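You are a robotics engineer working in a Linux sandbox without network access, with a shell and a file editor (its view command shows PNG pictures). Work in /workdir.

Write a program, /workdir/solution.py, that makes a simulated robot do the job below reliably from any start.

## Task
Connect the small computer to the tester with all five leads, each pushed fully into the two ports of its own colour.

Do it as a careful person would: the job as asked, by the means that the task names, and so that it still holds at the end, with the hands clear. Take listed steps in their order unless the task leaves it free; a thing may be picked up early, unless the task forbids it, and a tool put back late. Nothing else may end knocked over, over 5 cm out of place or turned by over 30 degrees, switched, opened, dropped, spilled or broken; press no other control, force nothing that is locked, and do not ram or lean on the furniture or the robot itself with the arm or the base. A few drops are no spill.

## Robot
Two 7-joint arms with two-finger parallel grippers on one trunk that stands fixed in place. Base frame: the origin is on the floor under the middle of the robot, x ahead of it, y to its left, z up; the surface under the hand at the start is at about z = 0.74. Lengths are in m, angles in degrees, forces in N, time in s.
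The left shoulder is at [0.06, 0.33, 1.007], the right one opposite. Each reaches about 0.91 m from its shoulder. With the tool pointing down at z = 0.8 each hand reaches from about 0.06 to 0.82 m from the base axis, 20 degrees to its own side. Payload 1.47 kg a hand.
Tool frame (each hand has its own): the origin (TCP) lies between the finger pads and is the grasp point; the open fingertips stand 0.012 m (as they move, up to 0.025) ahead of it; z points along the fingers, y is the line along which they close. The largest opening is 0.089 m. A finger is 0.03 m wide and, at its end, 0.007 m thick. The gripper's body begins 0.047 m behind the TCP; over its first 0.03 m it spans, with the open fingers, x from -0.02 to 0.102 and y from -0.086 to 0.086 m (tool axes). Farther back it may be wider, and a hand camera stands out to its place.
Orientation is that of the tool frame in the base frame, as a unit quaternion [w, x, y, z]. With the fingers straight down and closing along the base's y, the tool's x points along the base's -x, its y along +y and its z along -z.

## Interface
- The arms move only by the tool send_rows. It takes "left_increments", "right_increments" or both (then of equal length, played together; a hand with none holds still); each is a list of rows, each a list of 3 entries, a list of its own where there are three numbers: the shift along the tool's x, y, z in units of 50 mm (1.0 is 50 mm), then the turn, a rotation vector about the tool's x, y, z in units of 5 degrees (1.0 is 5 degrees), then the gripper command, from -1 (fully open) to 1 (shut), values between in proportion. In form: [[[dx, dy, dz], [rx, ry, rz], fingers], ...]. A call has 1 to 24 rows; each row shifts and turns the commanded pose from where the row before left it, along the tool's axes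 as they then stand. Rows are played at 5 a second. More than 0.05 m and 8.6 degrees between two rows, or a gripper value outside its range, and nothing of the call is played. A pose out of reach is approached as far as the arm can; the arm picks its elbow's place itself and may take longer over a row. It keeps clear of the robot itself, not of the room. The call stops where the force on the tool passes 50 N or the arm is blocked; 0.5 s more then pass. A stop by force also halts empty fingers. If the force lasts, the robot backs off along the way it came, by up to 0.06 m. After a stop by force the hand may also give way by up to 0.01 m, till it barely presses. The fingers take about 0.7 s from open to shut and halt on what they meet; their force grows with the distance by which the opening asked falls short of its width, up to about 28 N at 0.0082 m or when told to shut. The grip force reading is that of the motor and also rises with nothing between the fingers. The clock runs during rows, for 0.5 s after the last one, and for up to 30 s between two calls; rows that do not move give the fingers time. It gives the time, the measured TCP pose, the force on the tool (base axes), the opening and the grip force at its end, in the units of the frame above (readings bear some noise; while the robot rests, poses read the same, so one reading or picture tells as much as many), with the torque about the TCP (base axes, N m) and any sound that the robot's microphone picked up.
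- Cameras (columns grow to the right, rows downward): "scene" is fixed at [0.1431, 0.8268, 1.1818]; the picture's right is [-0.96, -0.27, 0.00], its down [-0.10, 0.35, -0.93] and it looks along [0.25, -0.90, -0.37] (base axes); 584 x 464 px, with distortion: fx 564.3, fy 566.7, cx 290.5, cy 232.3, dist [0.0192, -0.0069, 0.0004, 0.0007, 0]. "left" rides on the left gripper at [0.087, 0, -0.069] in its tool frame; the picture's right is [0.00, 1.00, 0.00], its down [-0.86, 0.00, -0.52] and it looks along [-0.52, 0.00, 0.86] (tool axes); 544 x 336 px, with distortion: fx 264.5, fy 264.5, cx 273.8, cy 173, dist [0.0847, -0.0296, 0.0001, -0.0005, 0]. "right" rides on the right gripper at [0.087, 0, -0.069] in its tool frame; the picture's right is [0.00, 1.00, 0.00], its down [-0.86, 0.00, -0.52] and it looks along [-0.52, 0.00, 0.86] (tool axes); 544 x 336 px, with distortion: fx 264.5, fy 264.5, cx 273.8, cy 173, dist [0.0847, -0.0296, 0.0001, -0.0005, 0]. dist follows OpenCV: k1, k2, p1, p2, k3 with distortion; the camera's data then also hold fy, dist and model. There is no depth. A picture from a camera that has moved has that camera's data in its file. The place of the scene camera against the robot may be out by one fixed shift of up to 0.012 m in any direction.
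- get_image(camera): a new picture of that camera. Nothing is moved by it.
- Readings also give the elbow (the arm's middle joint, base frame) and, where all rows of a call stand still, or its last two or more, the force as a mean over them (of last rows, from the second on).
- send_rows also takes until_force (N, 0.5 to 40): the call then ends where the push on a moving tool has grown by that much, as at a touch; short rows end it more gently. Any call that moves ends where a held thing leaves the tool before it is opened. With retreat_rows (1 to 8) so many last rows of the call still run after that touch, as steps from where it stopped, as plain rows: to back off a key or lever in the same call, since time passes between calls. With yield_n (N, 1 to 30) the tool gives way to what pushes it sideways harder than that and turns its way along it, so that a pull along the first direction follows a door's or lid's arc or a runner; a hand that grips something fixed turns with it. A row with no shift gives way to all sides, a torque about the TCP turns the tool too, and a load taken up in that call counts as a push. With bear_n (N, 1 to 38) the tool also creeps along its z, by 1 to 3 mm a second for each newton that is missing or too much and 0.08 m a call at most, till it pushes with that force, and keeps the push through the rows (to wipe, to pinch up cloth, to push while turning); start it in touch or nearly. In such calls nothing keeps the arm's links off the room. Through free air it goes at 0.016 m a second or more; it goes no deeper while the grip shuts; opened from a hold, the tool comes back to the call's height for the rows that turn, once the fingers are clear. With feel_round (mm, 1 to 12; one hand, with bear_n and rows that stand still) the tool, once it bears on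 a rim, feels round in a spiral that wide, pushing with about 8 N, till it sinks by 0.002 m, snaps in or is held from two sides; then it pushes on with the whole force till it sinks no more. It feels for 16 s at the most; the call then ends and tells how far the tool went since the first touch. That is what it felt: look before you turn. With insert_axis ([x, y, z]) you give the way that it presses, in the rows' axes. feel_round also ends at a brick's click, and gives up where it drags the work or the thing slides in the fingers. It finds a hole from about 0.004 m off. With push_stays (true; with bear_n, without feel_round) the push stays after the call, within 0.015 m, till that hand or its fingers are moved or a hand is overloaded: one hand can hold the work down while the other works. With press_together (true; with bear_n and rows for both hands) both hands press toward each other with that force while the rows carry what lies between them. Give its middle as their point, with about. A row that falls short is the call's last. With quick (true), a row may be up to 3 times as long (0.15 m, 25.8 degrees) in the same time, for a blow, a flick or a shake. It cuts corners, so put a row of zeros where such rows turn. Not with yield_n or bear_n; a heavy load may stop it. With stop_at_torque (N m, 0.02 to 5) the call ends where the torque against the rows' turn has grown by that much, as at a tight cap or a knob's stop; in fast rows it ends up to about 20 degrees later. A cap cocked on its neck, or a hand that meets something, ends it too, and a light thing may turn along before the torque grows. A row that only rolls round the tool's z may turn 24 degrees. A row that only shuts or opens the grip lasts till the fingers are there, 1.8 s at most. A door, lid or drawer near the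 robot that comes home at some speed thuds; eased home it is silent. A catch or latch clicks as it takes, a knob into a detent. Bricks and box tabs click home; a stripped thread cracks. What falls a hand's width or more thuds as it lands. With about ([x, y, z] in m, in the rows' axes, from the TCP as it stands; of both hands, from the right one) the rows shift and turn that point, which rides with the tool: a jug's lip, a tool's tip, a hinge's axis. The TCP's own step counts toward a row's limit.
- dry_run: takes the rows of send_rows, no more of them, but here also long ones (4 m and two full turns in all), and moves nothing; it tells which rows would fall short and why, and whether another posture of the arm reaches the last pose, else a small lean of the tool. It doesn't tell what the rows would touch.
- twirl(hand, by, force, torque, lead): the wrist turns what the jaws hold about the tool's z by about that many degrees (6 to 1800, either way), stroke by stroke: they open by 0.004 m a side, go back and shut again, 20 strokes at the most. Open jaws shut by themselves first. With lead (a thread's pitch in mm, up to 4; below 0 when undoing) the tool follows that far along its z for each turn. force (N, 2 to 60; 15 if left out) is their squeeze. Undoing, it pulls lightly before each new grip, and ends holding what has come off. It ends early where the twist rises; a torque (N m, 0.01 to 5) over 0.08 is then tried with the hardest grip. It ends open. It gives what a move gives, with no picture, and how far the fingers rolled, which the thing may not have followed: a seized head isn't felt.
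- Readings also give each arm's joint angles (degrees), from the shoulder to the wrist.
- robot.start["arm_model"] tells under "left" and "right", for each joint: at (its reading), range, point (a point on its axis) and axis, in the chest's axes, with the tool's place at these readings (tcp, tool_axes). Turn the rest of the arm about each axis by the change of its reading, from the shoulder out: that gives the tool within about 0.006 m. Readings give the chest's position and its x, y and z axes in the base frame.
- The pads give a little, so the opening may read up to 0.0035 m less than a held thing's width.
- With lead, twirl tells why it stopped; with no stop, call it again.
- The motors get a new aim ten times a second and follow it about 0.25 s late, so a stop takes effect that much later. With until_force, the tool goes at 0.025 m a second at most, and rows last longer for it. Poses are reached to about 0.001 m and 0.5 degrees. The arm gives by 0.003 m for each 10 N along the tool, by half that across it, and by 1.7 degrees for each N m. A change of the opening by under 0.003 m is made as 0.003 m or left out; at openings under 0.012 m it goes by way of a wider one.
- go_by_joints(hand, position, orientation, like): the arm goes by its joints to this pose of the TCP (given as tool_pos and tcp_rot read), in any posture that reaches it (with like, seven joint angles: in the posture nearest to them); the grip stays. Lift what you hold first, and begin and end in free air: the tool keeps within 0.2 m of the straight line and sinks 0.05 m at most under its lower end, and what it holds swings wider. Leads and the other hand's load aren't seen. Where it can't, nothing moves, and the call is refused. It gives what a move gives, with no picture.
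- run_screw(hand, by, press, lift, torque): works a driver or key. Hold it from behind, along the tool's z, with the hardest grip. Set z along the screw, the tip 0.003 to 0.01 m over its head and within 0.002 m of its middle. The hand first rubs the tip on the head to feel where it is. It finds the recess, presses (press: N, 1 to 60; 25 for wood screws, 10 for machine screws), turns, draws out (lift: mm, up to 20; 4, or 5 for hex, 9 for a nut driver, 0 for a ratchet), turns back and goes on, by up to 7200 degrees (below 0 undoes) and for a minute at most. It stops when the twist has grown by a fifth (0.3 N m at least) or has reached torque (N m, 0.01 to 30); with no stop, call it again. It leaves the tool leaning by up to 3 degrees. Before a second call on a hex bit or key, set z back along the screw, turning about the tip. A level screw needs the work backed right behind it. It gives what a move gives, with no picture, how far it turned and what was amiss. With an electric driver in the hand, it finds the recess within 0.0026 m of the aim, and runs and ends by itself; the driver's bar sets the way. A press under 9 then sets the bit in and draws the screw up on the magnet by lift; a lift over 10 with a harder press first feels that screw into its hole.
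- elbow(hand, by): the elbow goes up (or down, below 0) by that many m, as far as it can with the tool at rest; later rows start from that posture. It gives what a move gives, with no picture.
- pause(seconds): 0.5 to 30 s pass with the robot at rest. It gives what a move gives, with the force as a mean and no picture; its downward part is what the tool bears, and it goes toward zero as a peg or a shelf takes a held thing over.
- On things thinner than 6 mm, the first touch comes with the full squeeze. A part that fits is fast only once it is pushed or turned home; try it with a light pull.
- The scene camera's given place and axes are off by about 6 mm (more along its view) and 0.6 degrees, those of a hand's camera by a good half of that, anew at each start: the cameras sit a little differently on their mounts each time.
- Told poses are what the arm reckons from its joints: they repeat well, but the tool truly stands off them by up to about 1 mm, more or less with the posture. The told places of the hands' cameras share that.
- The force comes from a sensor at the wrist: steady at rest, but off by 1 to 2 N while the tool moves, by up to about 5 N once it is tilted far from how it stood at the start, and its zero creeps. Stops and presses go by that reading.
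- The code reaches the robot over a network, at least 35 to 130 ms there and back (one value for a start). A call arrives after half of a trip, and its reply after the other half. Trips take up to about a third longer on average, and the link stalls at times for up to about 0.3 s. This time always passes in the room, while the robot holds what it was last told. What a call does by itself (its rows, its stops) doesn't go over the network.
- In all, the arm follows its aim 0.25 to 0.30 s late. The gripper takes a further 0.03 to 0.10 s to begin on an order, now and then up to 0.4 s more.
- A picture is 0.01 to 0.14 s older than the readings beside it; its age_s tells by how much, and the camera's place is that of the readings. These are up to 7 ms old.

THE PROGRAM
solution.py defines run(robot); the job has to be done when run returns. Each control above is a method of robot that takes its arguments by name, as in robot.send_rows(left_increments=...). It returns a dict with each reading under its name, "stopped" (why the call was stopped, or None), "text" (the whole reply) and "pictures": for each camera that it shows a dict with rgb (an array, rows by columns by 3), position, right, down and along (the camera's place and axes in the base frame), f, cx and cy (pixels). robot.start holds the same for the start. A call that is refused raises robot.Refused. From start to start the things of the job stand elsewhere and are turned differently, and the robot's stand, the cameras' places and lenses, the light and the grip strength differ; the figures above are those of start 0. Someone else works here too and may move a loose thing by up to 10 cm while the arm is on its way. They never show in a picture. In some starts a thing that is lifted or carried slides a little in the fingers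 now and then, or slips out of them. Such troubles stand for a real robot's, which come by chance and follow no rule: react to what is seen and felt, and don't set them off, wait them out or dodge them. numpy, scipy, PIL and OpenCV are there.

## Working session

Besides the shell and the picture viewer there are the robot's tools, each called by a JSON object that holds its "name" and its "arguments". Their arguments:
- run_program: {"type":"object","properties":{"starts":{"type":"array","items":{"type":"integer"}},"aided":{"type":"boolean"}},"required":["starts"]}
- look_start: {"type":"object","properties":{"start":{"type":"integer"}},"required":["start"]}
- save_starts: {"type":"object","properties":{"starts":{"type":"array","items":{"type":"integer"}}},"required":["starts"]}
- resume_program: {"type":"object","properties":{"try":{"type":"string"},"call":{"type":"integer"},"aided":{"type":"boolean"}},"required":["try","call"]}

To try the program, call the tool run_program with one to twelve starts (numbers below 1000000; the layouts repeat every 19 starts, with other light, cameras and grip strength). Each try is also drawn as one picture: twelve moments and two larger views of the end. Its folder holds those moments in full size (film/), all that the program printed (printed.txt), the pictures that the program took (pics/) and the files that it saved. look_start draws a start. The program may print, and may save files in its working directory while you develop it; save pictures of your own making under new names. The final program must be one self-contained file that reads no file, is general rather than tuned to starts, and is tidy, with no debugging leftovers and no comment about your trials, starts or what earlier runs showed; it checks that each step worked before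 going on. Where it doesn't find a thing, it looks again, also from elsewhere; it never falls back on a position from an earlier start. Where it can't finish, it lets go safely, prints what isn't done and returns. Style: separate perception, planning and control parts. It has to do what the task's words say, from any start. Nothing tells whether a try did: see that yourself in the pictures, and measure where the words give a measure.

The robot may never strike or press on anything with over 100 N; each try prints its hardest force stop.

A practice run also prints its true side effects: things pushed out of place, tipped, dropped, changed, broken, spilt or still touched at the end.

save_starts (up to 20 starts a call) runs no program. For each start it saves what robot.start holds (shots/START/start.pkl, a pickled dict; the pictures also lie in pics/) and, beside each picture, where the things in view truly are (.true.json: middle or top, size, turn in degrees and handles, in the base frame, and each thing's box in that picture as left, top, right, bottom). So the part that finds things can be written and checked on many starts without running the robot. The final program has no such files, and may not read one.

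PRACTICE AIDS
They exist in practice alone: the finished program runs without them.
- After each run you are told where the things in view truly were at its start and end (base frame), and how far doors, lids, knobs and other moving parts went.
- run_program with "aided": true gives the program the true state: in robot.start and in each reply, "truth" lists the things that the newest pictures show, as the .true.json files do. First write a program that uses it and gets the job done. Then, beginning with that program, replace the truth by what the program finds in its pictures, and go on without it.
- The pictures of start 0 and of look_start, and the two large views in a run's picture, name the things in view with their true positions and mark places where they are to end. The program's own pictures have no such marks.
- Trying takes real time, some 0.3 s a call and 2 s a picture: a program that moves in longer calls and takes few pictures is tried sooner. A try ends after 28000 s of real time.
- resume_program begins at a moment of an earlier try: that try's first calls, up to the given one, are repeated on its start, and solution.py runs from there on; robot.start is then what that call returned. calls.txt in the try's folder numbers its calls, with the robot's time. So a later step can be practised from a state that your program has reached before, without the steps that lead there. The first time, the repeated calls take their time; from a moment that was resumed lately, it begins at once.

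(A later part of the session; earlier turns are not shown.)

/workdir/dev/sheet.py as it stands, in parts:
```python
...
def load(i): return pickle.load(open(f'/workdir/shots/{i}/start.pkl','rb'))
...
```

View /workdir/dev/out/sheet0.png

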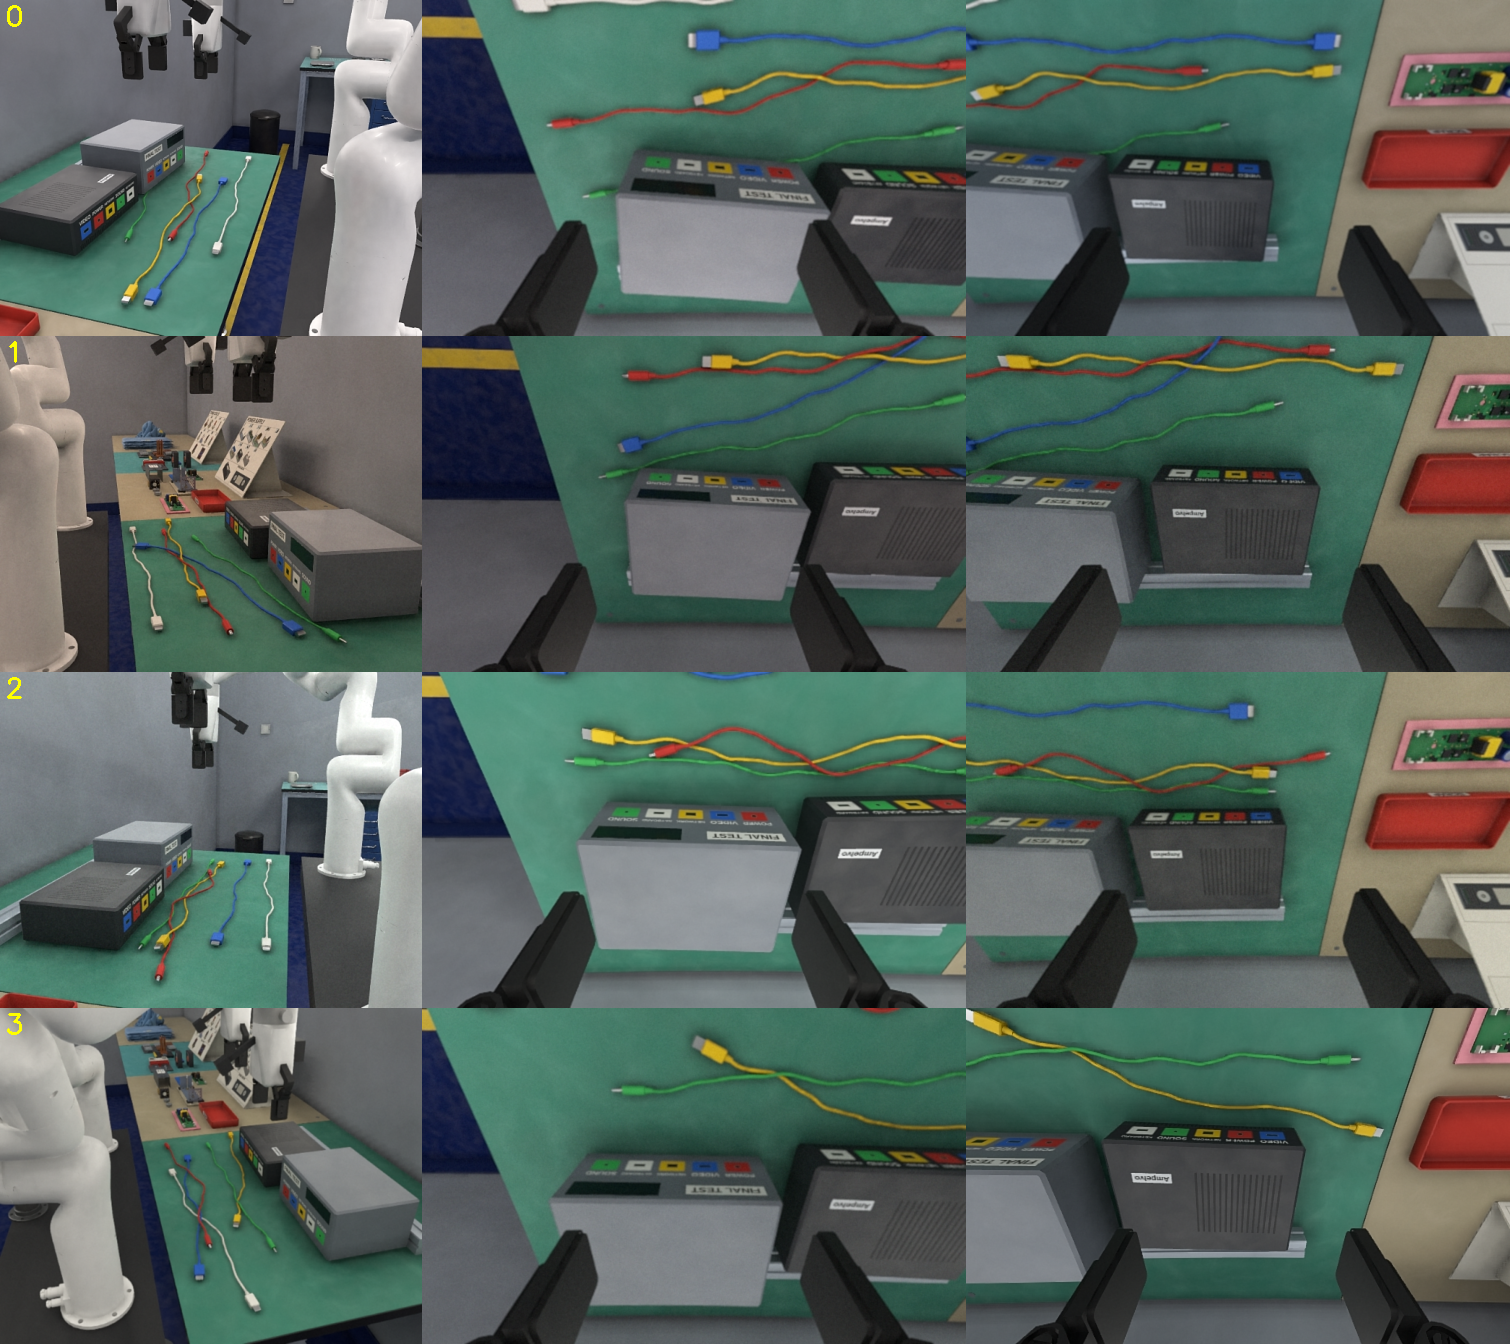

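View /workdir/dev/out/sheet4.png

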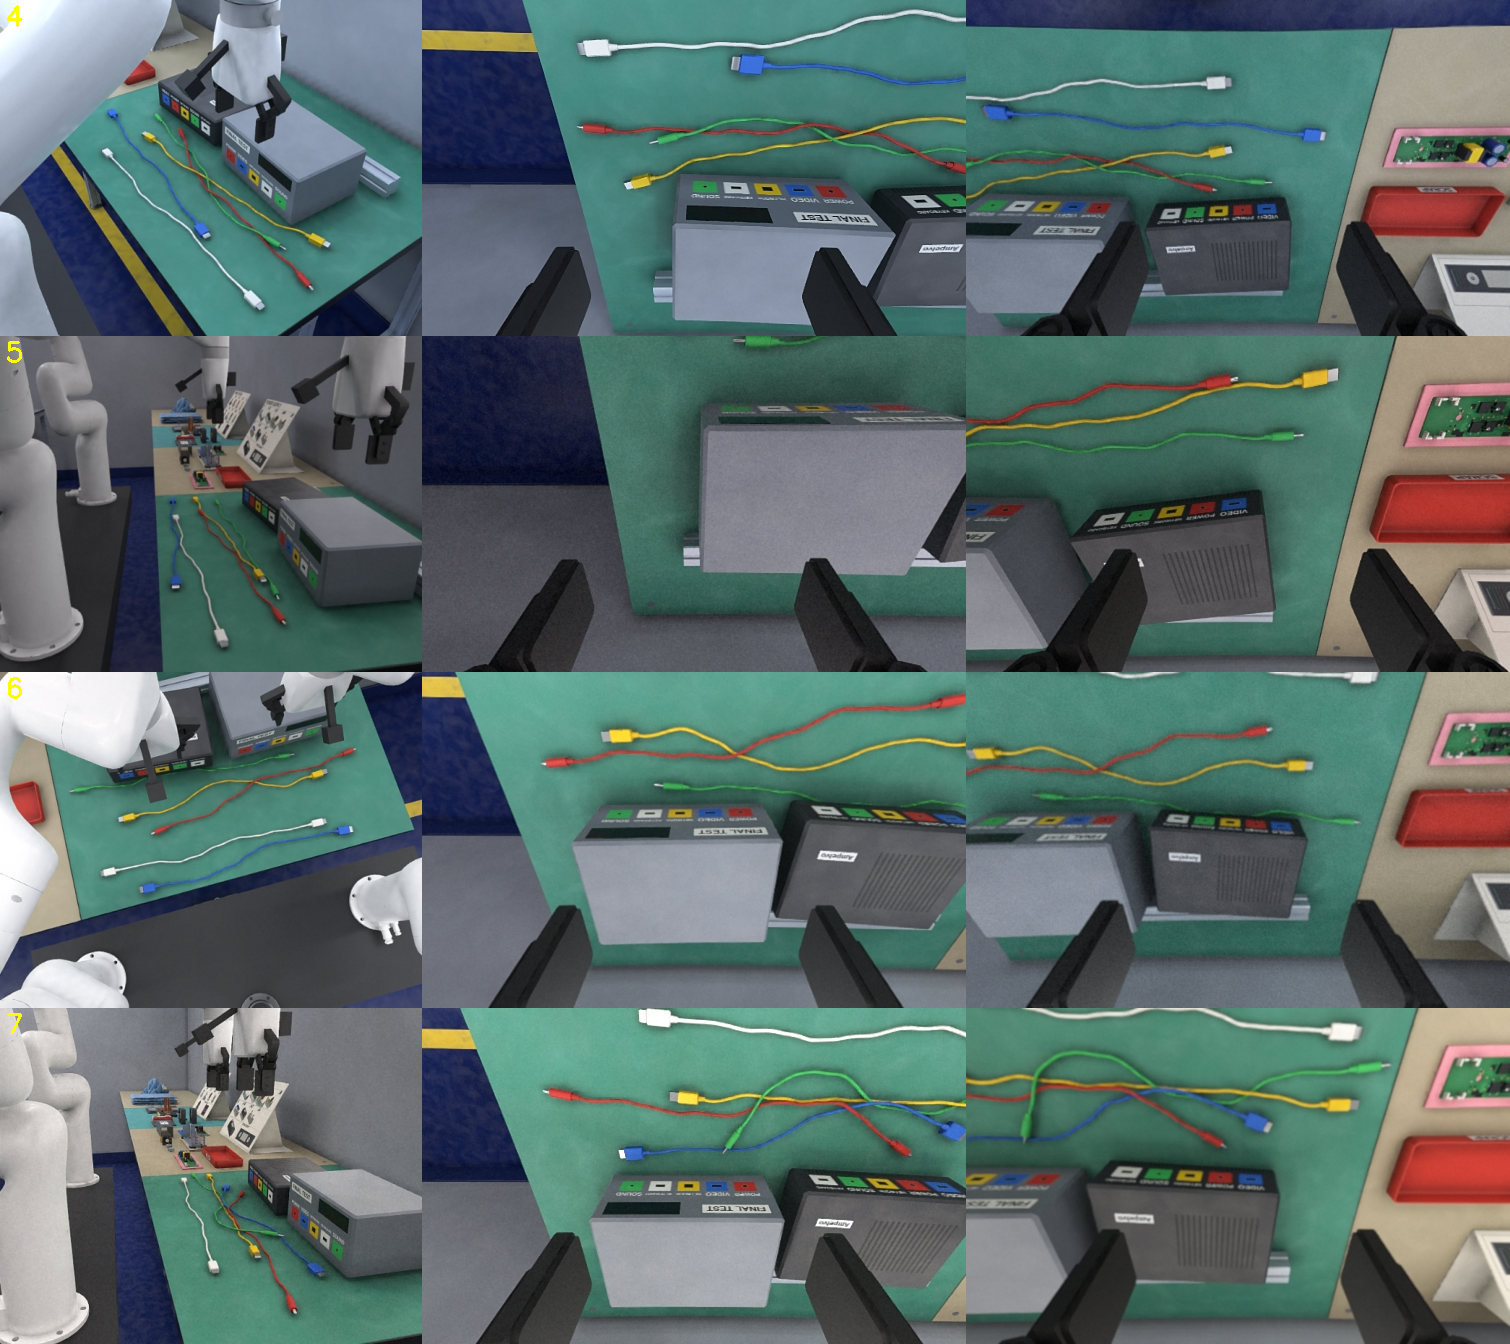

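View /workdir/dev/out/sheet8.png

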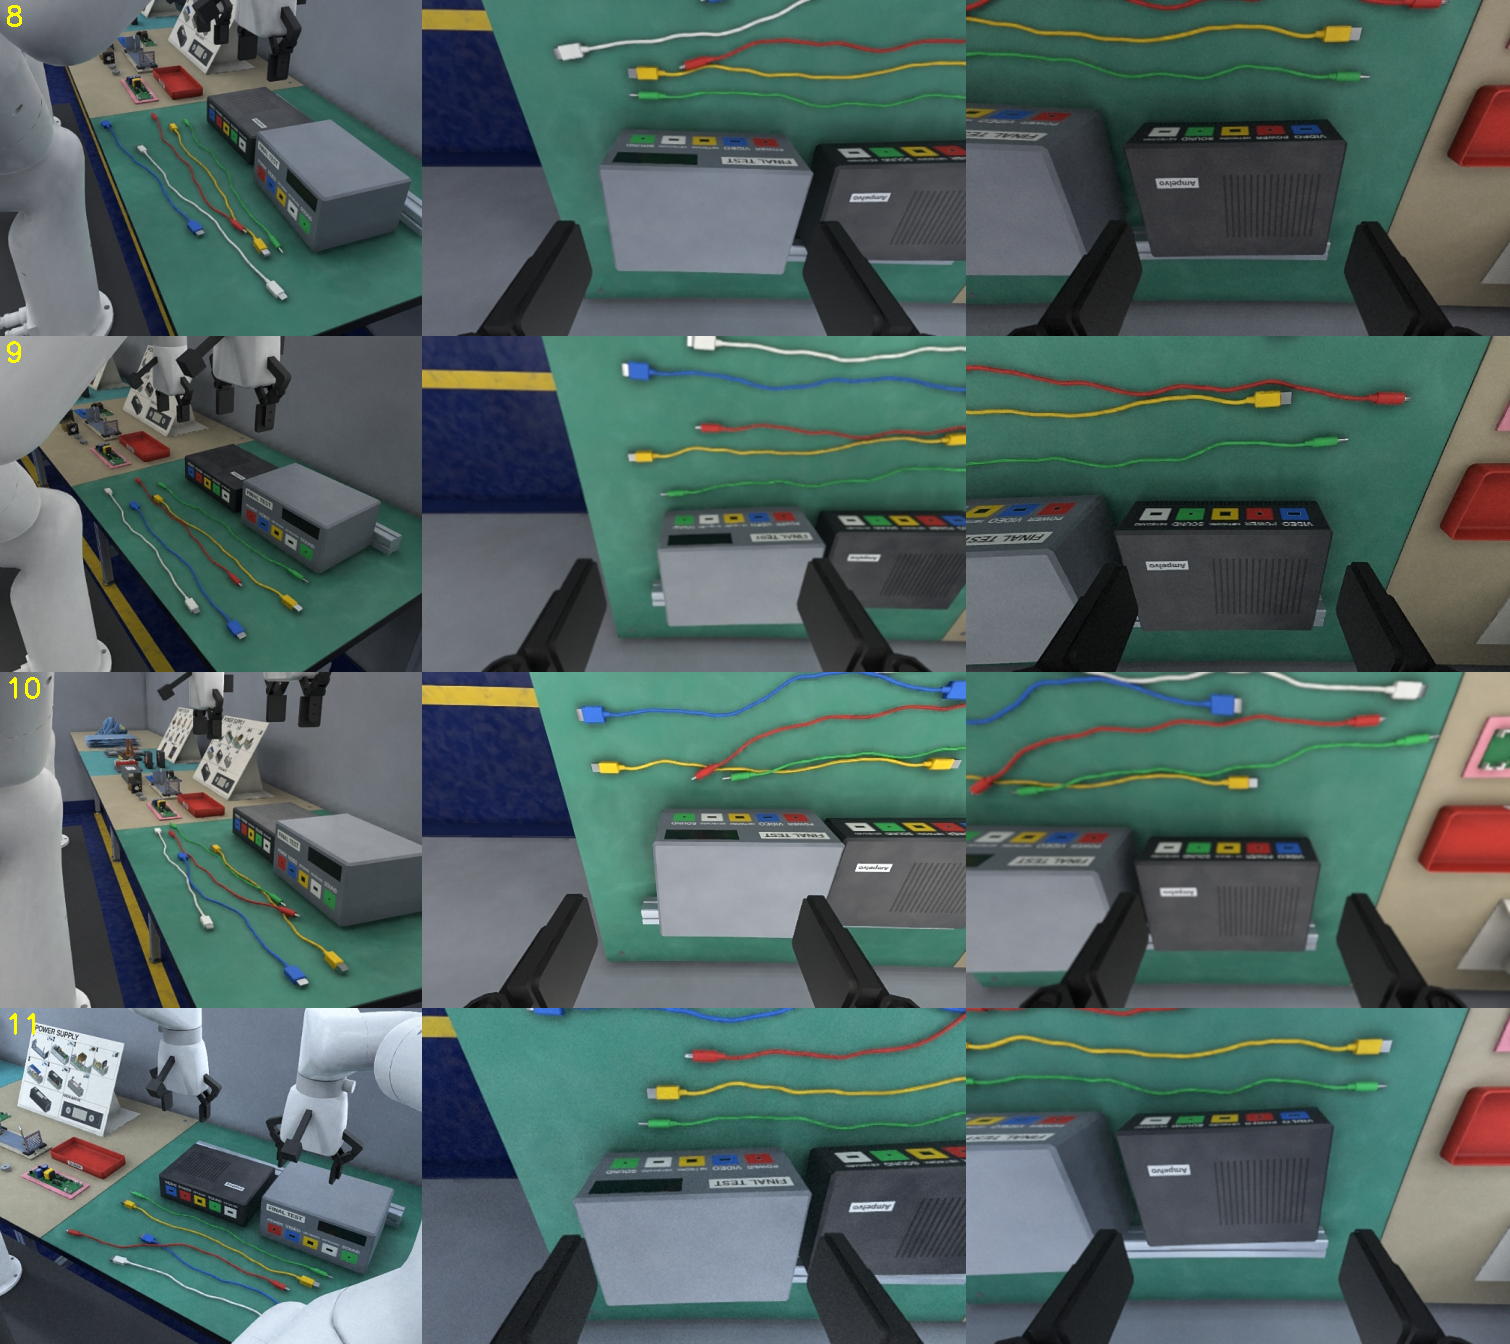

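View /workdir/dev/out/sheet12.png

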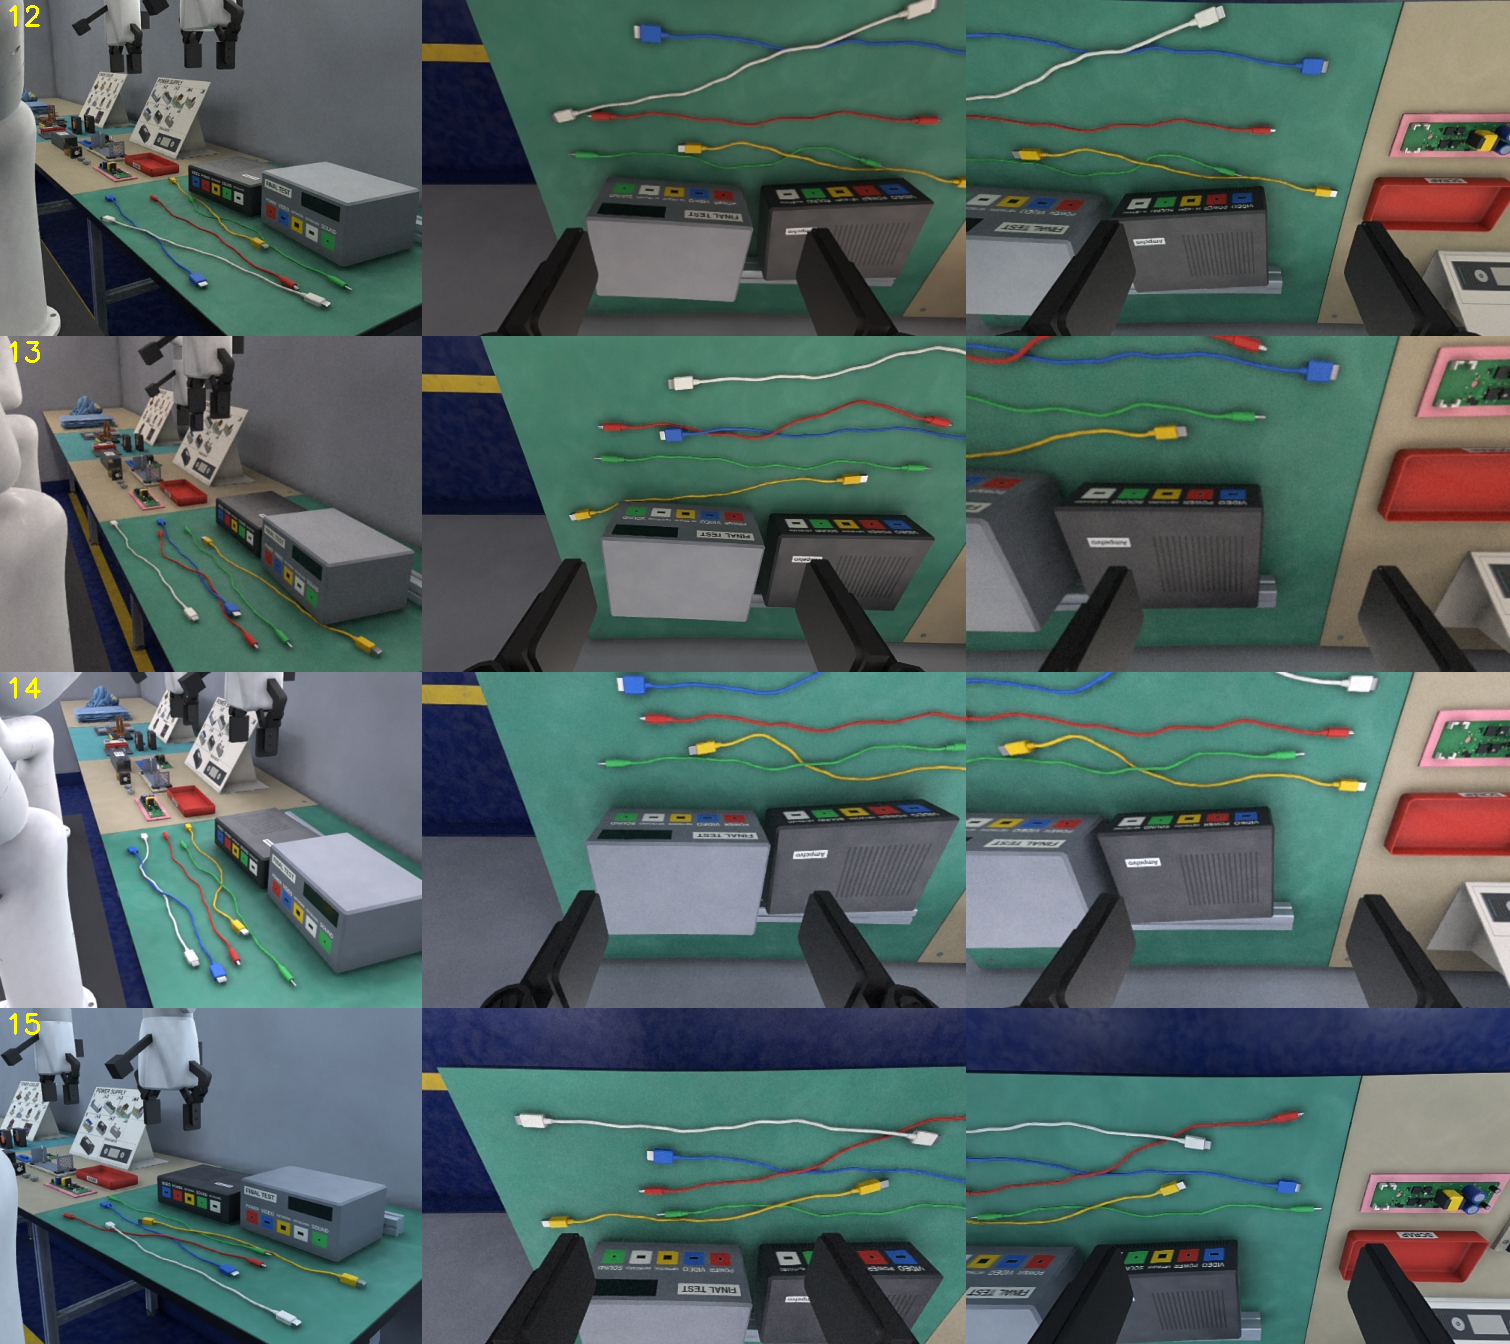

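View /workdir/dev/out/sheet16.png

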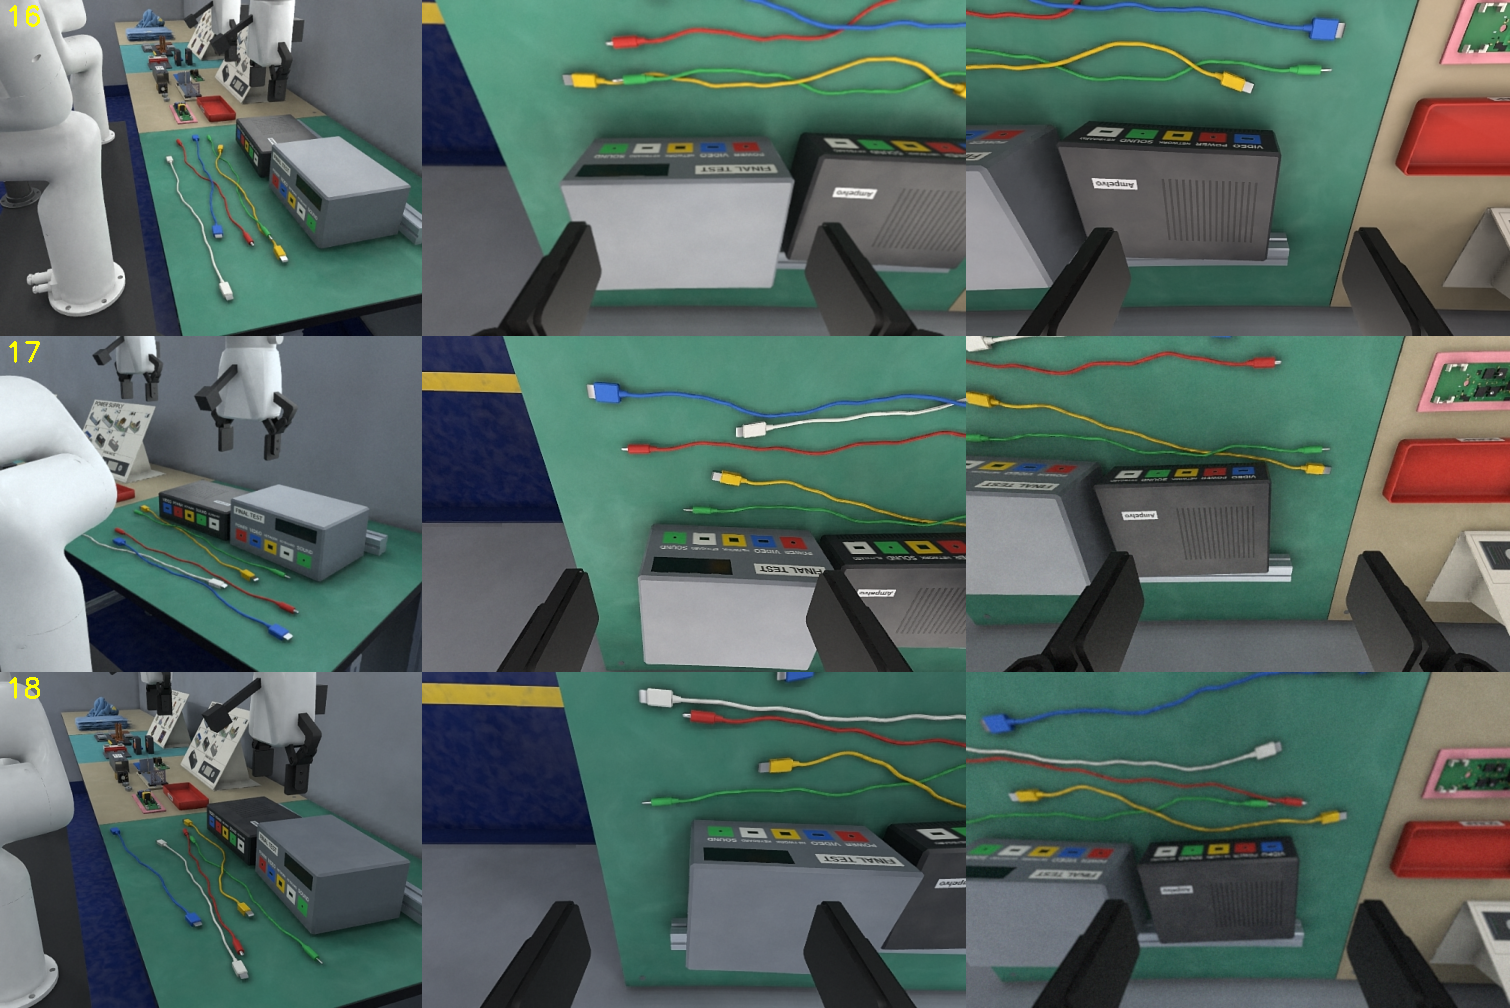

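```bash
cd /workdir; python3 -c "
import json,glob
for i in range(19):
    th={}
    for f in glob.glob(f'shots/{i}/pics/*.true.json'):
        for t in json.load(open(f))['things']:
            th[(t['name'],tuple(t['centre']))]=t
    print('--',i, ' | '.join('%s %s %s'%(t['name'].split()[0],t['centre'][:2],t.get('yaw')) for k,t in sorted(th.items()) if 'lead' not in t['name']))
"
```

```text
-- 0 blue [0.369, 0.325] 1.0 | blue [0.374, -0.17] -180.0 | green [0.49, 0.167] 12.0 | green [0.6, -0.345] -168.0 | red [0.405, 0.141] 1.0 | red [0.478, -0.367] -173.0 | tester [0.618, -0.155] -96.0 | white [0.306, 0.157] 4.0 | white [0.341, -0.361] -176.0 | yellow [0.406, 0.331] 4.0 | yellow [0.439, -0.163] -166.0
-- 1 blue [0.238, 0.091] 62.0 | blue [0.441, -0.342] -165.0 | green [0.375, 0.132] 13.0 | green [0.491, -0.379] -168.0 | red [0.306, 0.196] -1.0 | red [0.343, -0.32] -179.0 | tester [0.574, -0.21] -93.0 | white [0.228, 0.237] 1.0 | white [0.239, -0.281] -179.0 | yellow [0.325, -0.209] 179.0 | yellow [0.33, 0.289] -1.0
-- 2 blue [0.321, -0.354] 180.0 | blue [0.322, 0.141] 0.0 | green [0.425, -0.344] 178.0 | green [0.443, 0.18] -2.0 | red [0.385, 0.264] 10.0 | red [0.411, -0.236] -164.0 | tester [0.575, -0.203] -92.0 | white [0.236, 0.141] 3.0 | white [0.26, -0.378] -177.0 | yellow [0.393, -0.314] 171.0 | yellow [0.41, 0.179] -3.0
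-- 3 blue [0.248, -0.313] 169.0 | blue [0.321, 0.172] -8.0 | green [0.403, 0.248] 1.0 | green [0.414, -0.276] -180.0 | red [0.274, 0.275] 8.0 | red [0.287, -0.231] 179.0 | tester [0.591, -0.224] -91.0 | white [0.263, 0.1] 7.0 | white [0.323, -0.409] -173.0 | yellow [0.366, -0.178] 156.0 | yellow [0.495, 0.301] -11.0
-- 4 blue [0.413, -0.235] 176.0 | blue [0.448, 0.258] -4.0 | green [0.51, -0.34] -164.0 | green [0.54, 0.175] -4.0 | red [0.495, -0.434] 174.0 | red [0.554, 0.076] -18.0 | tester [0.658, -0.2] -92.0 | white [0.365, 0.106] 4.0 | white [0.399, -0.412] -176.0 | yellow [0.476, 0.104] 12.0 | yellow [0.579, -0.383] -163.0
-- 5 blue [0.282, -0.225] 177.0 | blue [0.306, 0.269] -3.0 | green [0.443, 0.235] 3.0 | green [0.467, -0.289] 177.0 | red [0.38, 0.154] 8.0 | red [0.451, -0.361] -172.0 | tester [0.621, -0.22] -91.0 | white [0.305, 0.123] 4.0 | white [0.343, -0.395] -176.0 | yellow [0.378, 0.264] 9.0 | yellow [0.454, -0.229] -175.0
-- 6 blue [0.229, 0.176] -3.0 | blue [0.241, -0.316] 173.0 | green [0.461, -0.237] 175.0 | green [0.508, 0.285] -5.0 | red [0.356, 0.119] 9.0 | red [0.43, -0.392] -173.0 | tester [0.579, -0.217] -89.0 | white [0.275, -0.261] 178.0 | white [0.291, 0.257] -2.0 | yellow [0.393, -0.301] -177.0 | yellow [0.406, 0.185] 0.0
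-- 7 blue [0.479, 0.168] -24.0 | blue [0.512, -0.304] -177.0 | green [0.41, 0.306] 5.0 | green [0.494, -0.152] -120.0 | red [0.424, -0.391] 169.0 | red [0.506, 0.106] -31.0 | small [0.634, 0.065] -94.0 | white [0.335, -0.253] 176.0 | white [0.372, 0.264] -4.0 | yellow [0.426, -0.221] 174.0 | yellow [0.454, 0.278] 0.0
-- 8 blue [0.232, 0.283] 8.0 | blue [0.304, -0.206] -172.0 | green [0.422, -0.301] 178.0 | green [0.438, 0.223] -2.0 | red [0.365, 0.283] -1.0 | red [0.381, -0.233] -166.0 | small [0.583, 0.083] -89.0 | white [0.287, 0.12] 9.0 | white [0.369, -0.392] -171.0 | yellow [0.392, -0.299] 179.0 | yellow [0.393, 0.2] 0.0
-- 9 blue [0.323, -0.411] 176.0 | blue [0.354, 0.083] -4.0 | green [0.469, 0.152] 5.0 | green [0.515, -0.37] -175.0 | red [0.399, -0.31] 177.0 | red [0.424, 0.21] -3.0 | small [0.64, 0.025] -90.0 | white [0.289, -0.32] 176.0 | white [0.326, 0.198] -4.0 | yellow [0.421, 0.08] 3.0 | yellow [0.445, -0.418] -177.0
-- 10 blue [0.372, 0.125] -3.0 | blue [0.398, -0.36] -177.0 | green [0.411, 0.366] 7.0 | green [0.481, -0.154] -171.0 | red [0.39, 0.298] 3.0 | red [0.475, -0.206] -150.0 | small [0.64, 0.125] -90.0 | white [0.328, -0.184] 176.0 | white [0.36, 0.334] -4.0 | yellow [0.464, 0.146] 0.0 | yellow [0.468, -0.353] -180.0
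-- 11 blue [0.317, -0.374] 178.0 | blue [0.328, 0.12] 1.0 | green [0.445, -0.272] 180.0 | green [0.447, 0.252] 0.0 | red [0.25, 0.284] 13.0 | red [0.365, -0.21] 178.0 | small [0.566, 0.07] -88.0 | tester [0.573, -0.219] -88.0 | white [0.241, 0.131] 14.0 | yellow [0.402, 0.242] 0.0 | yellow [0.405, -0.257] -180.0
-- 12 blue [0.339, -0.352] 176.0 | blue [0.371, 0.143] -3.0 | green [0.524, -0.485] 177.0 | green [0.542, 0.025] -20.0 | red [0.455, -0.441] 179.0 | red [0.464, 0.078] -1.0 | tester [0.668, -0.331] -95.0 | white [0.314, 0.002] 18.0 | white [0.456, -0.497] -167.0 | yellow [0.509, -0.297] 179.0 | yellow [0.58, 0.195] -8.0
-- 13 blue [0.397, -0.182] -177.0 | blue [0.409, 0.313] -4.0 | green [0.439, -0.293] 178.0 | green [0.457, 0.231] -2.0 | red [0.383, 0.231] -13.0 | red [0.387, -0.278] -180.0 | small [0.637, 0.123] -90.0 | white [0.285, 0.354] 4.0 | white [0.324, -0.164] -176.0 | yellow [0.475, 0.133] 5.0 | yellow [0.551, -0.36] -168.0
-- 14 blue [0.262, 0.156] 9.0 | blue [0.312, -0.33] 180.0 | green [0.391, 0.149] 3.0 | green [0.413, -0.374] -177.0 | red [0.351, -0.305] 179.0 | red [0.363, 0.215] -1.0 | tester [0.578, -0.268] -90.0 | white [0.283, -0.281] -176.0 | white [0.308, 0.23] -2.0 | yellow [0.389, -0.235] -170.0 | yellow [0.436, 0.246] -4.0
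-- 15 blue [0.51, -0.228] 175.0 | blue [0.56, 0.265] -6.0 | green [0.603, 0.301] 1.0 | green [0.615, -0.221] -176.0 | red [0.448, 0.255] 11.0 | red [0.569, -0.246] 180.0 | tester [0.767, -0.227] -92.0 | white [0.46, -0.391] 178.0 | white [0.486, 0.127] -10.0 | yellow [0.559, 0.084] 21.0 | yellow [0.629, -0.405] -178.0
-- 16 blue [0.314, -0.244] 173.0 | blue [0.373, 0.248] -4.0 | green [0.409, -0.28] -176.0 | green [0.414, 0.24] -1.0 | red [0.314, 0.225] 8.0 | red [0.369, -0.284] -175.0 | tester [0.577, -0.216] -89.0 | white [0.268, 0.116] 2.0 | white [0.287, -0.402] -178.0 | yellow [0.411, -0.341] 179.0 | yellow [0.428, 0.148] -19.0
-- 17 blue [0.388, -0.431] 177.0 | blue [0.408, 0.061] -2.0 | green [0.55, -0.32] 178.0 | green [0.564, 0.202] 2.0 | red [0.446, 0.117] 1.0 | red [0.455, -0.402] -179.0 | small [0.678, 0.003] -88.0 | tester [0.669, -0.271] -93.0 | white [0.43, -0.253] -172.0 | yellow [0.495, -0.28] 169.0 | yellow [0.596, 0.209] -5.0
-- 18 blue [0.286, 0.217] 8.0 | blue [0.357, -0.273] -172.0 | green [0.467, 0.09] -1.0 | green [0.505, -0.431] -176.0 | red [0.4, -0.375] 174.0 | red [0.465, 0.142] -7.0 | tester [0.626, -0.263] -92.0 | white [0.382, -0.423] 176.0 | white [0.385, 0.094] 17.0 | yellow [0.456, -0.277] -175.0 | yellow [0.49, 0.206] 11.0
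```

```bash
cd /workdir; cat > dev/base.py <<'E'
import numpy as np, pickle, time
from scipy.spatial.transform import Rotation as Rot
def quat2R(q): return Rot.from_quat([q[1],q[2],q[3],q[0]]).as_matrix()
DOWN=np.array([[-1.,0,0],[0,1,0],[0,0,-1]])
def toolR(yaw,tilt,roll=0):
    return Rot.from_euler('z',yaw,degrees=True).as_matrix()@Rot.from_euler('x',roll,degrees=True).as_matrix()@Rot.from_euler('y',-tilt,degrees=True).as_matrix()@DOWN
class R2:
    def __init__(s,robot):
        s.r=robot; s.last=robot.start; s.grip={'left':-1,'right':-1}; s.shots=[]
    def pose(s,h): return np.array(s.last[h+'_tool_pos']),quat2R(s.last[h+'_tcp_rot'])
    def rows(s,h,p,R,n,g,p0=None,R0=None):
        if p0 is None: p0,R0=s.pose(h)
        rv=Rot.from_matrix(R0.T@R).as_rotvec()
        rows=[]
        for i in range(n):
            Ri=R0@Rot.from_rotvec(rv*i/n).as_matrix()
            rows.append([list(map(float,Ri.T@(p-p0)/n/0.05)),list(map(float,np.degrees(rv)/n/5)),float(g)])
        return rows
    def need(s,h,p,R,step=0.04,ang=7):
        p0,R0=s.pose(h)
        return int(max(1,np.ceil(np.linalg.norm(p-p0)/step),np.ceil(np.degrees(Rot.from_matrix(R0.T@R).magnitude())/ang)))
    def move(s,step=0.04,still=1,opts={},**t):
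        t={h:(np.array(v[0],float),v[1]) for h,v in t.items()}
        n=max(s.need(h,*v,step=step) for h,v in t.items())
        rows={h:s.rows(h,*v,n,s.grip[h])+[[[0,0,0],[0,0,0],float(s.grip[h])]]*still for h,v in t.items()}
        for i in range(0,n+still,24):
            s.last=s.r.send_rows(**{h+'_increments':r[i:i+24] for h,r in rows.items()},**opts)
            if s.last['stopped']: print('stopped',s.last['stopped']); break
        for h,v in t.items():
            p,R=s.pose(h); print(h,'t',s.last['time_s'],'err mm',np.round((p-v[0])*1000,1),'deg',np.round(np.degrees(Rot.from_matrix(R@v[1].T).as_rotvec()),2),'F',s.last[h+'_force'],s.last[h+'_joint angles'])
        return s.last
    def fingers(s,h,w,n=1):
        s.grip[h]=float(np.clip(1-2*w/0.0888,-1,1))
        s.last=s.r.send_rows(**{h+'_increments':[[[0,0,0],[0,0,0],s.grip[h]]]*n})
        print(h,'width',s.last[h+'_width'],s.last[h+'_grasp_force'],'t',s.last['time_s'])
    def snap(s,c,tag=''):
        r=s.r.get_image(camera=c); r['tag']=tag; r['cam']=c; s.shots.append(r); return r
    def dump(s,name='shots.pkl'): pickle.dump(s.shots,open(name,'wb'))
E
cat > dev/e1.py <<'E'
def run(robot):
    b=R2(robot)
    print([k for k in robot.start]); 
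    for t in robot.start['truth']: print(t)
    r=b.move(left=([0.36,0.22,0.95],toolR(0,0)),right=([0.36,-0.22,0.95],toolR(0,0)))
    print(r['text']); print(r.get('pictures',{}).keys())
    r=b.snap('left'); print(r['text']); print(r.keys()); b.snap('right')
    b.move(left=([0.45,0.07,0.83],toolR(0,25)),right=([0.45,-0.22,0.83],toolR(0,25)))
    b.snap('left'); b.snap('right')
    b.move(left=([0.47,0.07,0.79],toolR(0,25)),right=([0.46,-0.22,0.79],toolR(0,25)))
    b.snap('left'); b.snap('right'); b.snap('scene')
    b.fingers('left',0.0); b.fingers('right',0.03)
    b.snap('left'); b.snap('right')
    b.move(left=([0.42,0.22,0.86],toolR(0,0)),right=([0.42,-0.27,0.86],toolR(0,0)))
    b.move(left=([0.43,0.24,0.80],toolR(0,-10)),right=([0.42,-0.27,0.80],toolR(0,-10)))
    b.snap('left'); r=b.snap('right')
    for t in r['truth']: print(t)
    b.dump()
E
cat dev/base.py dev/e1.py > solution.py
```

```text
(no output)
```

{"name": "run_program", "arguments": {"starts": [11], "aided": true}}

```text
start 11: the program ran to its end; ended at 12 s after 18 calls; force stops 0; side effects: none; picture: runs/002_start11/film.png
truly, at the start (base frame, m): white keyboard lead middle [0.269, -0.126, 0.742]; white keyboard plug middle [0.241, 0.131, 0.745], turned 14.0 degrees; blue video lead middle [0.321, -0.126, 0.742]; blue video plug middle [0.328, 0.12, 0.745], turned 1.0 degrees; blue video plug middle [0.317, -0.374, 0.745], turned 178.0 degrees; red power lead middle [0.328, 0.041, 0.744]; red power plug middle [0.25, 0.284, 0.746], turned 13.0 degrees; red power plug middle [0.365, -0.21, 0.746], turned 178.0 degrees; yellow network lead middle [0.403, -0.008, 0.743]; yellow network plug middle [0.402, 0.242, 0.747], turned 0.0 degrees; yellow network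 plug middle [0.405, -0.257, 0.747], turned -180.0 degrees; green sound lead middle [0.445, -0.01, 0.742]; green sound plug middle [0.447, 0.252, 0.745], turned 0.0 degrees; green sound plug middle [0.445, -0.272, 0.745], turned 180.0 degrees; tester middle [0.573, -0.219, 0.8], turned -88.0 degrees; small computer middle [0.566, 0.07, 0.779], turned -88.0 degrees
truly, at the end (base frame, m): white keyboard lead middle [0.269, -0.126, 0.742]; white keyboard plug middle [0.241, 0.131, 0.745], turned 14.0 degrees; blue video lead middle [0.321, -0.126, 0.742]; blue video plug middle [0.328, 0.12, 0.745], turned 1.0 degrees; blue video plug middle [0.317, -0.374, 0.745], turned 178.0 degrees; red power lead middle [0.328, 0.041, 0.744]; red power plug middle [0.25, 0.284, 0.746], turned 13.0 degrees; red power plug middle [0.365, -0.21, 0.746], turned 178.0 degrees; yellow network lead middle [0.403, -0.008, 0.743]; yellow network plug middle [0.402, 0.242, 0.747], turned 0.0 degrees; yellow network plug middle [0.405, -0.257, 0.747], turned -180.0 degrees; green sound lead middle [0.445, -0.01, 0.742]; green sound plug middle [0.447, 0.252, 0.745], turned 0.0 degrees; green sound plug middle [0.445, -0.272, 0.745], turned 180.0 degrees; tester middle [0.573, -0.219, 0.8], turned -88.0 degrees; small computer middle [0.566, 0.071, 0.779], turned -88.0 degrees
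ard lead', 'centre': [0.269, -0.126, 0.742], 'corners': [[0.247, 0.107, 0.745], [0.273, -0.361, 0.745], [0.273, -0.361, 0.745], [0.247, 0.107, 0.745]], 'top_z': 0.745}
{'name': 'white keyboard plug', 'centre': [0.241, 0.131, 0.745], 'size': [0.016, 0.009, 0.037], 'yaw': 14.0, 'tilt': 90, 'foot_top_z': [0.74, 0.749]}
{'name': 'blue video lead', 'centre': [0.321, -0.126, 0.742], 'corners': [[0.329, 0.096, 0.745], [0.318, -0.349, 0.745], [0.318, -0.349, 0.745], [0.329, 0.096, 0.745]], 'top_z': 0.745}
{'name': 'blue video plug', 'centre': [0.328, 0.12, 0.745], 'size': [0.02, 0.01, 0.037], 'yaw': 1.0, 'tilt': 90, 'foot_top_z': [0.74, 0.75]}
{'name': 'blue video plug', 'centre': [0.317, -0.374, 0.745], 'size': [0.02, 0.01, 0.037], 'yaw': 178.0, 'tilt': 90, 'foot_top_z': [0.74, 0.75]}
{'name': 'red power lead', 'centre': [0.328, 0.041, 0.744], 'corners': [[0.256, 0.26, 0.746], [0.366, -0.185, 0.746], [0.366, -0.185, 0.746], [0.256, 0.26, 0.746]], 'top_z': 0.747}
{'name': 'red power plug', 'centre': [0.25, 0.284, 0.746], 'size': [0.012, 0.012, 0.038], 'yaw': 13.0, 'tilt': 90, 'foot_top_z': [0.74, 0.752]}
{'name': 'red power plug', 'centre': [0.365, -0.21, 0.746], 'size': [0.012, 0.012, 0.038], 'yaw': 178.0, 'tilt': 90, 'foot_top_z': [0.74, 0.752]}
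{'name': 'yellow network lead', 'centre': [0.403, -0.008, 0.743], 'corners': [[0.402, 0.215, 0.747], [0.405, -0.231, 0.747], [0.405, -0.231, 0.747], [0.402, 0.215, 0.747]], 'top_z': 0.747}
{'name': 'yellow network plug', 'centre': [0.402, 0.242, 0.747], 'size': [0.014, 0.013, 0.041], 'yaw': 0.0, 'tilt': 90, 'foot_top_z': [0.74, 0.753]}
{'name': 'yellow network plug', 'centre': [0.405, -0.257, 0.747], 'size': [0.014, 0.013, 0.041], 'yaw': -180.0, 'tilt': 90, 'foot_top_z': [0.74, 0.753]}
{'name': 'green sound lead', 'centre': [0.445, -0.01, 0.742], 'corners': [[0.447, 0.225, 0.745], [0.445, -0.245, 0.745], [0.445, -0.245, 0.745], [0.447, 0.225, 0.745]], 'top_z': 0.745}
{'name': 'green sound plug', 'centre': [0.447, 0.252, 0.745], 'size': [0.01, 0.01, 0.042], 'yaw': 0.0, 'tilt': 90, 'foot_top_z': [0.74, 0.75]}
{'name': 'green sound plug', 'centre': [0.445, -0.272, 0.745], 'size': [0.01, 0.01, 0.042], 'yaw': 180.0, 'tilt': 90, 'foot_top_z': [0.74, 0.75]}
{'name': 'tester', 'centre': [0.573, -0.219, 0.8], 'size': [0.25, 0.18, 0.12], 'yaw': -88.0, 'tilt': 0, 'foot_top_z': [0.74, 0.86]}
{'name': 'small computer', 'centre': [0.566, 0.071, 0.779], 'size': [0.25, 0.18, 0.078], 'yaw': -88.0, 'tilt': 0, 'foot_top_z': [0.74, 0.818]}
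```

```bash
cd /workdir; ls -R runs/002_start11 | head -60; grep -v "^{'name" runs/002_start11/printed.txt | cut -c1-300; cat runs/002_start11/calls.txt | cut -c1-200
```

```text
runs/002_start11:
calls.txt
film
film.png
pics
printed.txt
shots.pkl
solution.py

runs/002_start11/film:
00_0s.png
01_0s.png
02_5s.png
03_5s.png
04_5s.png
05_5s.png
06_5s.png
07_12s.png
08_12s.png
09_12s.png
10_12s.png
11_12s.png

runs/002_start11/pics:
000_left.json
000_left.png
000_right.json
000_right.png
000_scene.json
000_scene.png
002_left.json
002_left.png
003_right.json
003_right.png
005_left.json
005_left.png
006_right.json
006_right.png
009_left.json
009_left.png
010_right.json
010_right.png
011_scene.json
011_scene.png
014_left.json
014_left.png
015_right.json
015_right.png
019_left.json
019_left.png
020_right.json
020_right.png
['stopped', 'text', 'time_s', 'left_tool_pos', 'left_tcp_rot', 'left_force', 'left_torque', 'left_width', 'left_grasp_force', 'left_joint angles', 'left_elbow', 'right_tool_pos', 'right_tcp_rot', 'right_force', 'right_torque', 'right_width', 'right_grasp_force', 'right_joint angles', 'right_elbow', 
left t 1.8 err mm [-0.3  0.4 -0.2] deg [ 0.   -0.11  0.  ] F [0.1, 0.0, 0.1] [23.6, -29.0, -3.2, 146.9, -1.8, 62.0, -158.4]
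right t 1.8 err mm [-0.5 -0.4 -0.6] deg [ 0.   -0.11  0.11] F [0.0, 0.0, 0.0] [72.3, -42.1, -44.9, 145.3, -30.2, 70.1, -133.1]
time_s: 1.8
left_tool_pos: [0.3597, 0.2204, 0.9498]
left_tcp_rot: [0.001, 0.0, 1.0, 0.0]
left_force: [0.1, 0.0, 0.1]
left_torque: [0.01, 0.02, 0.0]
left_width: 0.0888
left_grasp_force: 0.2
left_joint angles: [23.6, -29.0, -3.2, 146.9, -1.8, 62.0, -158.4]
left_elbow: [-0.027, 0.3709, 1.289]
right_tool_pos: [0.3595, -0.2204, 0.9494]
right_tcp_rot: [0.001, -0.001, 1.0, 0.0]
right_force: [0.0, 0.0, 0.0]
right_torque: [0.0, 0.0, 0.0]
right_width: 0.0888
right_grasp_force: 0.1
right_joint angles: [72.3, -42.1, -44.9, 145.3, -30.2, 70.1, -133.1]
right_elbow: [0.0439, -0.5022, 1.2489]
left joints allow a turn about the tool's z of: [80.0, -360.0]
right joints allow a turn about the tool's z of: [360.0, -80.0]
chest position: [-0.0001, 0.0001, 1.0068]
chest axes: [[1.0, 0.0001, 0.0], [-0.0001, 1.0, 0.0], [0.0, 0.0, 1.0]]
dict_keys([])
taken
dict_keys(['stopped', 'text', 'taken', 'truth', 'pictures', 'tag', 'cam'])
left t 3.9 err mm [-0.3 -1.  -0.4] deg [ 0.05  0.04 -0.22] F [-0.1, -0.1, -0.1] [20.0, 5.7, 14.2, 141.4, -52.2, 19.1, -98.5]
right t 3.9 err mm [-0.3 -0.1  0.1] deg [-0.04 -0.07 -0.36] F [0.0, 0.2, 0.1] [67.1, -8.5, -58.1, 154.8, -66.6, 11.6, -108.2]
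left t 5.2 err mm [-11.9   1.4   3.8] deg [1.23 0.04 1.33] F [-26.0, 5.9, 16.3] [21.9, 13.1, 11.1, 137.8, -63.8, 18.9, -87.3]
right t 5.2 err mm [-0.7  0.3  0.3] deg [-0.05 -0.07  0.22] F [0.0, 0.3, 0.2] [66.9, 11.1, -60.1, 152.0, -66.9, -6.2, -102.7]
left width 0.0508 4.1 t 7.0
right width 0.0304 0.3 t 8.2
left t 10.2 err mm [ 2.1  2.2 -0.2] deg [-0.23 -0.34  0.11] F [0.0, 0.1, -0.2] [3.7, -8.3, 12.9, 145.3, 2.9, 42.5, -165.5]
right t 10.2 err mm [1.1 0.6 0.6] deg [-0.11  0.11 -0.46] F [-0.1, 0.2, 0.1] [51.2, -13.5, -41.9, 146.8, -13.0, 44.1, -160.0]
left t 11.8 err mm [0.4 0.7 0. ] deg [ 0.23 -0.13 -0.02] F [0.2, -0.1, -0.2] [1.8, 7.0, 10.8, 138.0, 0.9, 44.8, -168.0]
right t 11.8 err mm [-0.2 -0.2 -0.7] deg [-0.11 -0.24  0.01] F [-0.1, 0.0, 0.0] [28.3, 4.7, -19.4, 141.3, 4.3, 44.0, -174.5]
1 1.8 s send_rows
2 1.9 s get_image
3 1.9 s get_image
4 3.9 s send_rows
5 4.0 s get_image
6 4.0 s get_image
7 5.2 s send_rows
8 5.3 s get_image
9 5.3 s get_image
10 5.4 s get_image
11 7.0 s send_rows
12 8.2 s send_rows
13 8.3 s get_image
14 8.3 s get_image
15 10.2 s send_rows
16 11.8 s send_rows
17 11.9 s get_image
18 11.9 s get_image
```

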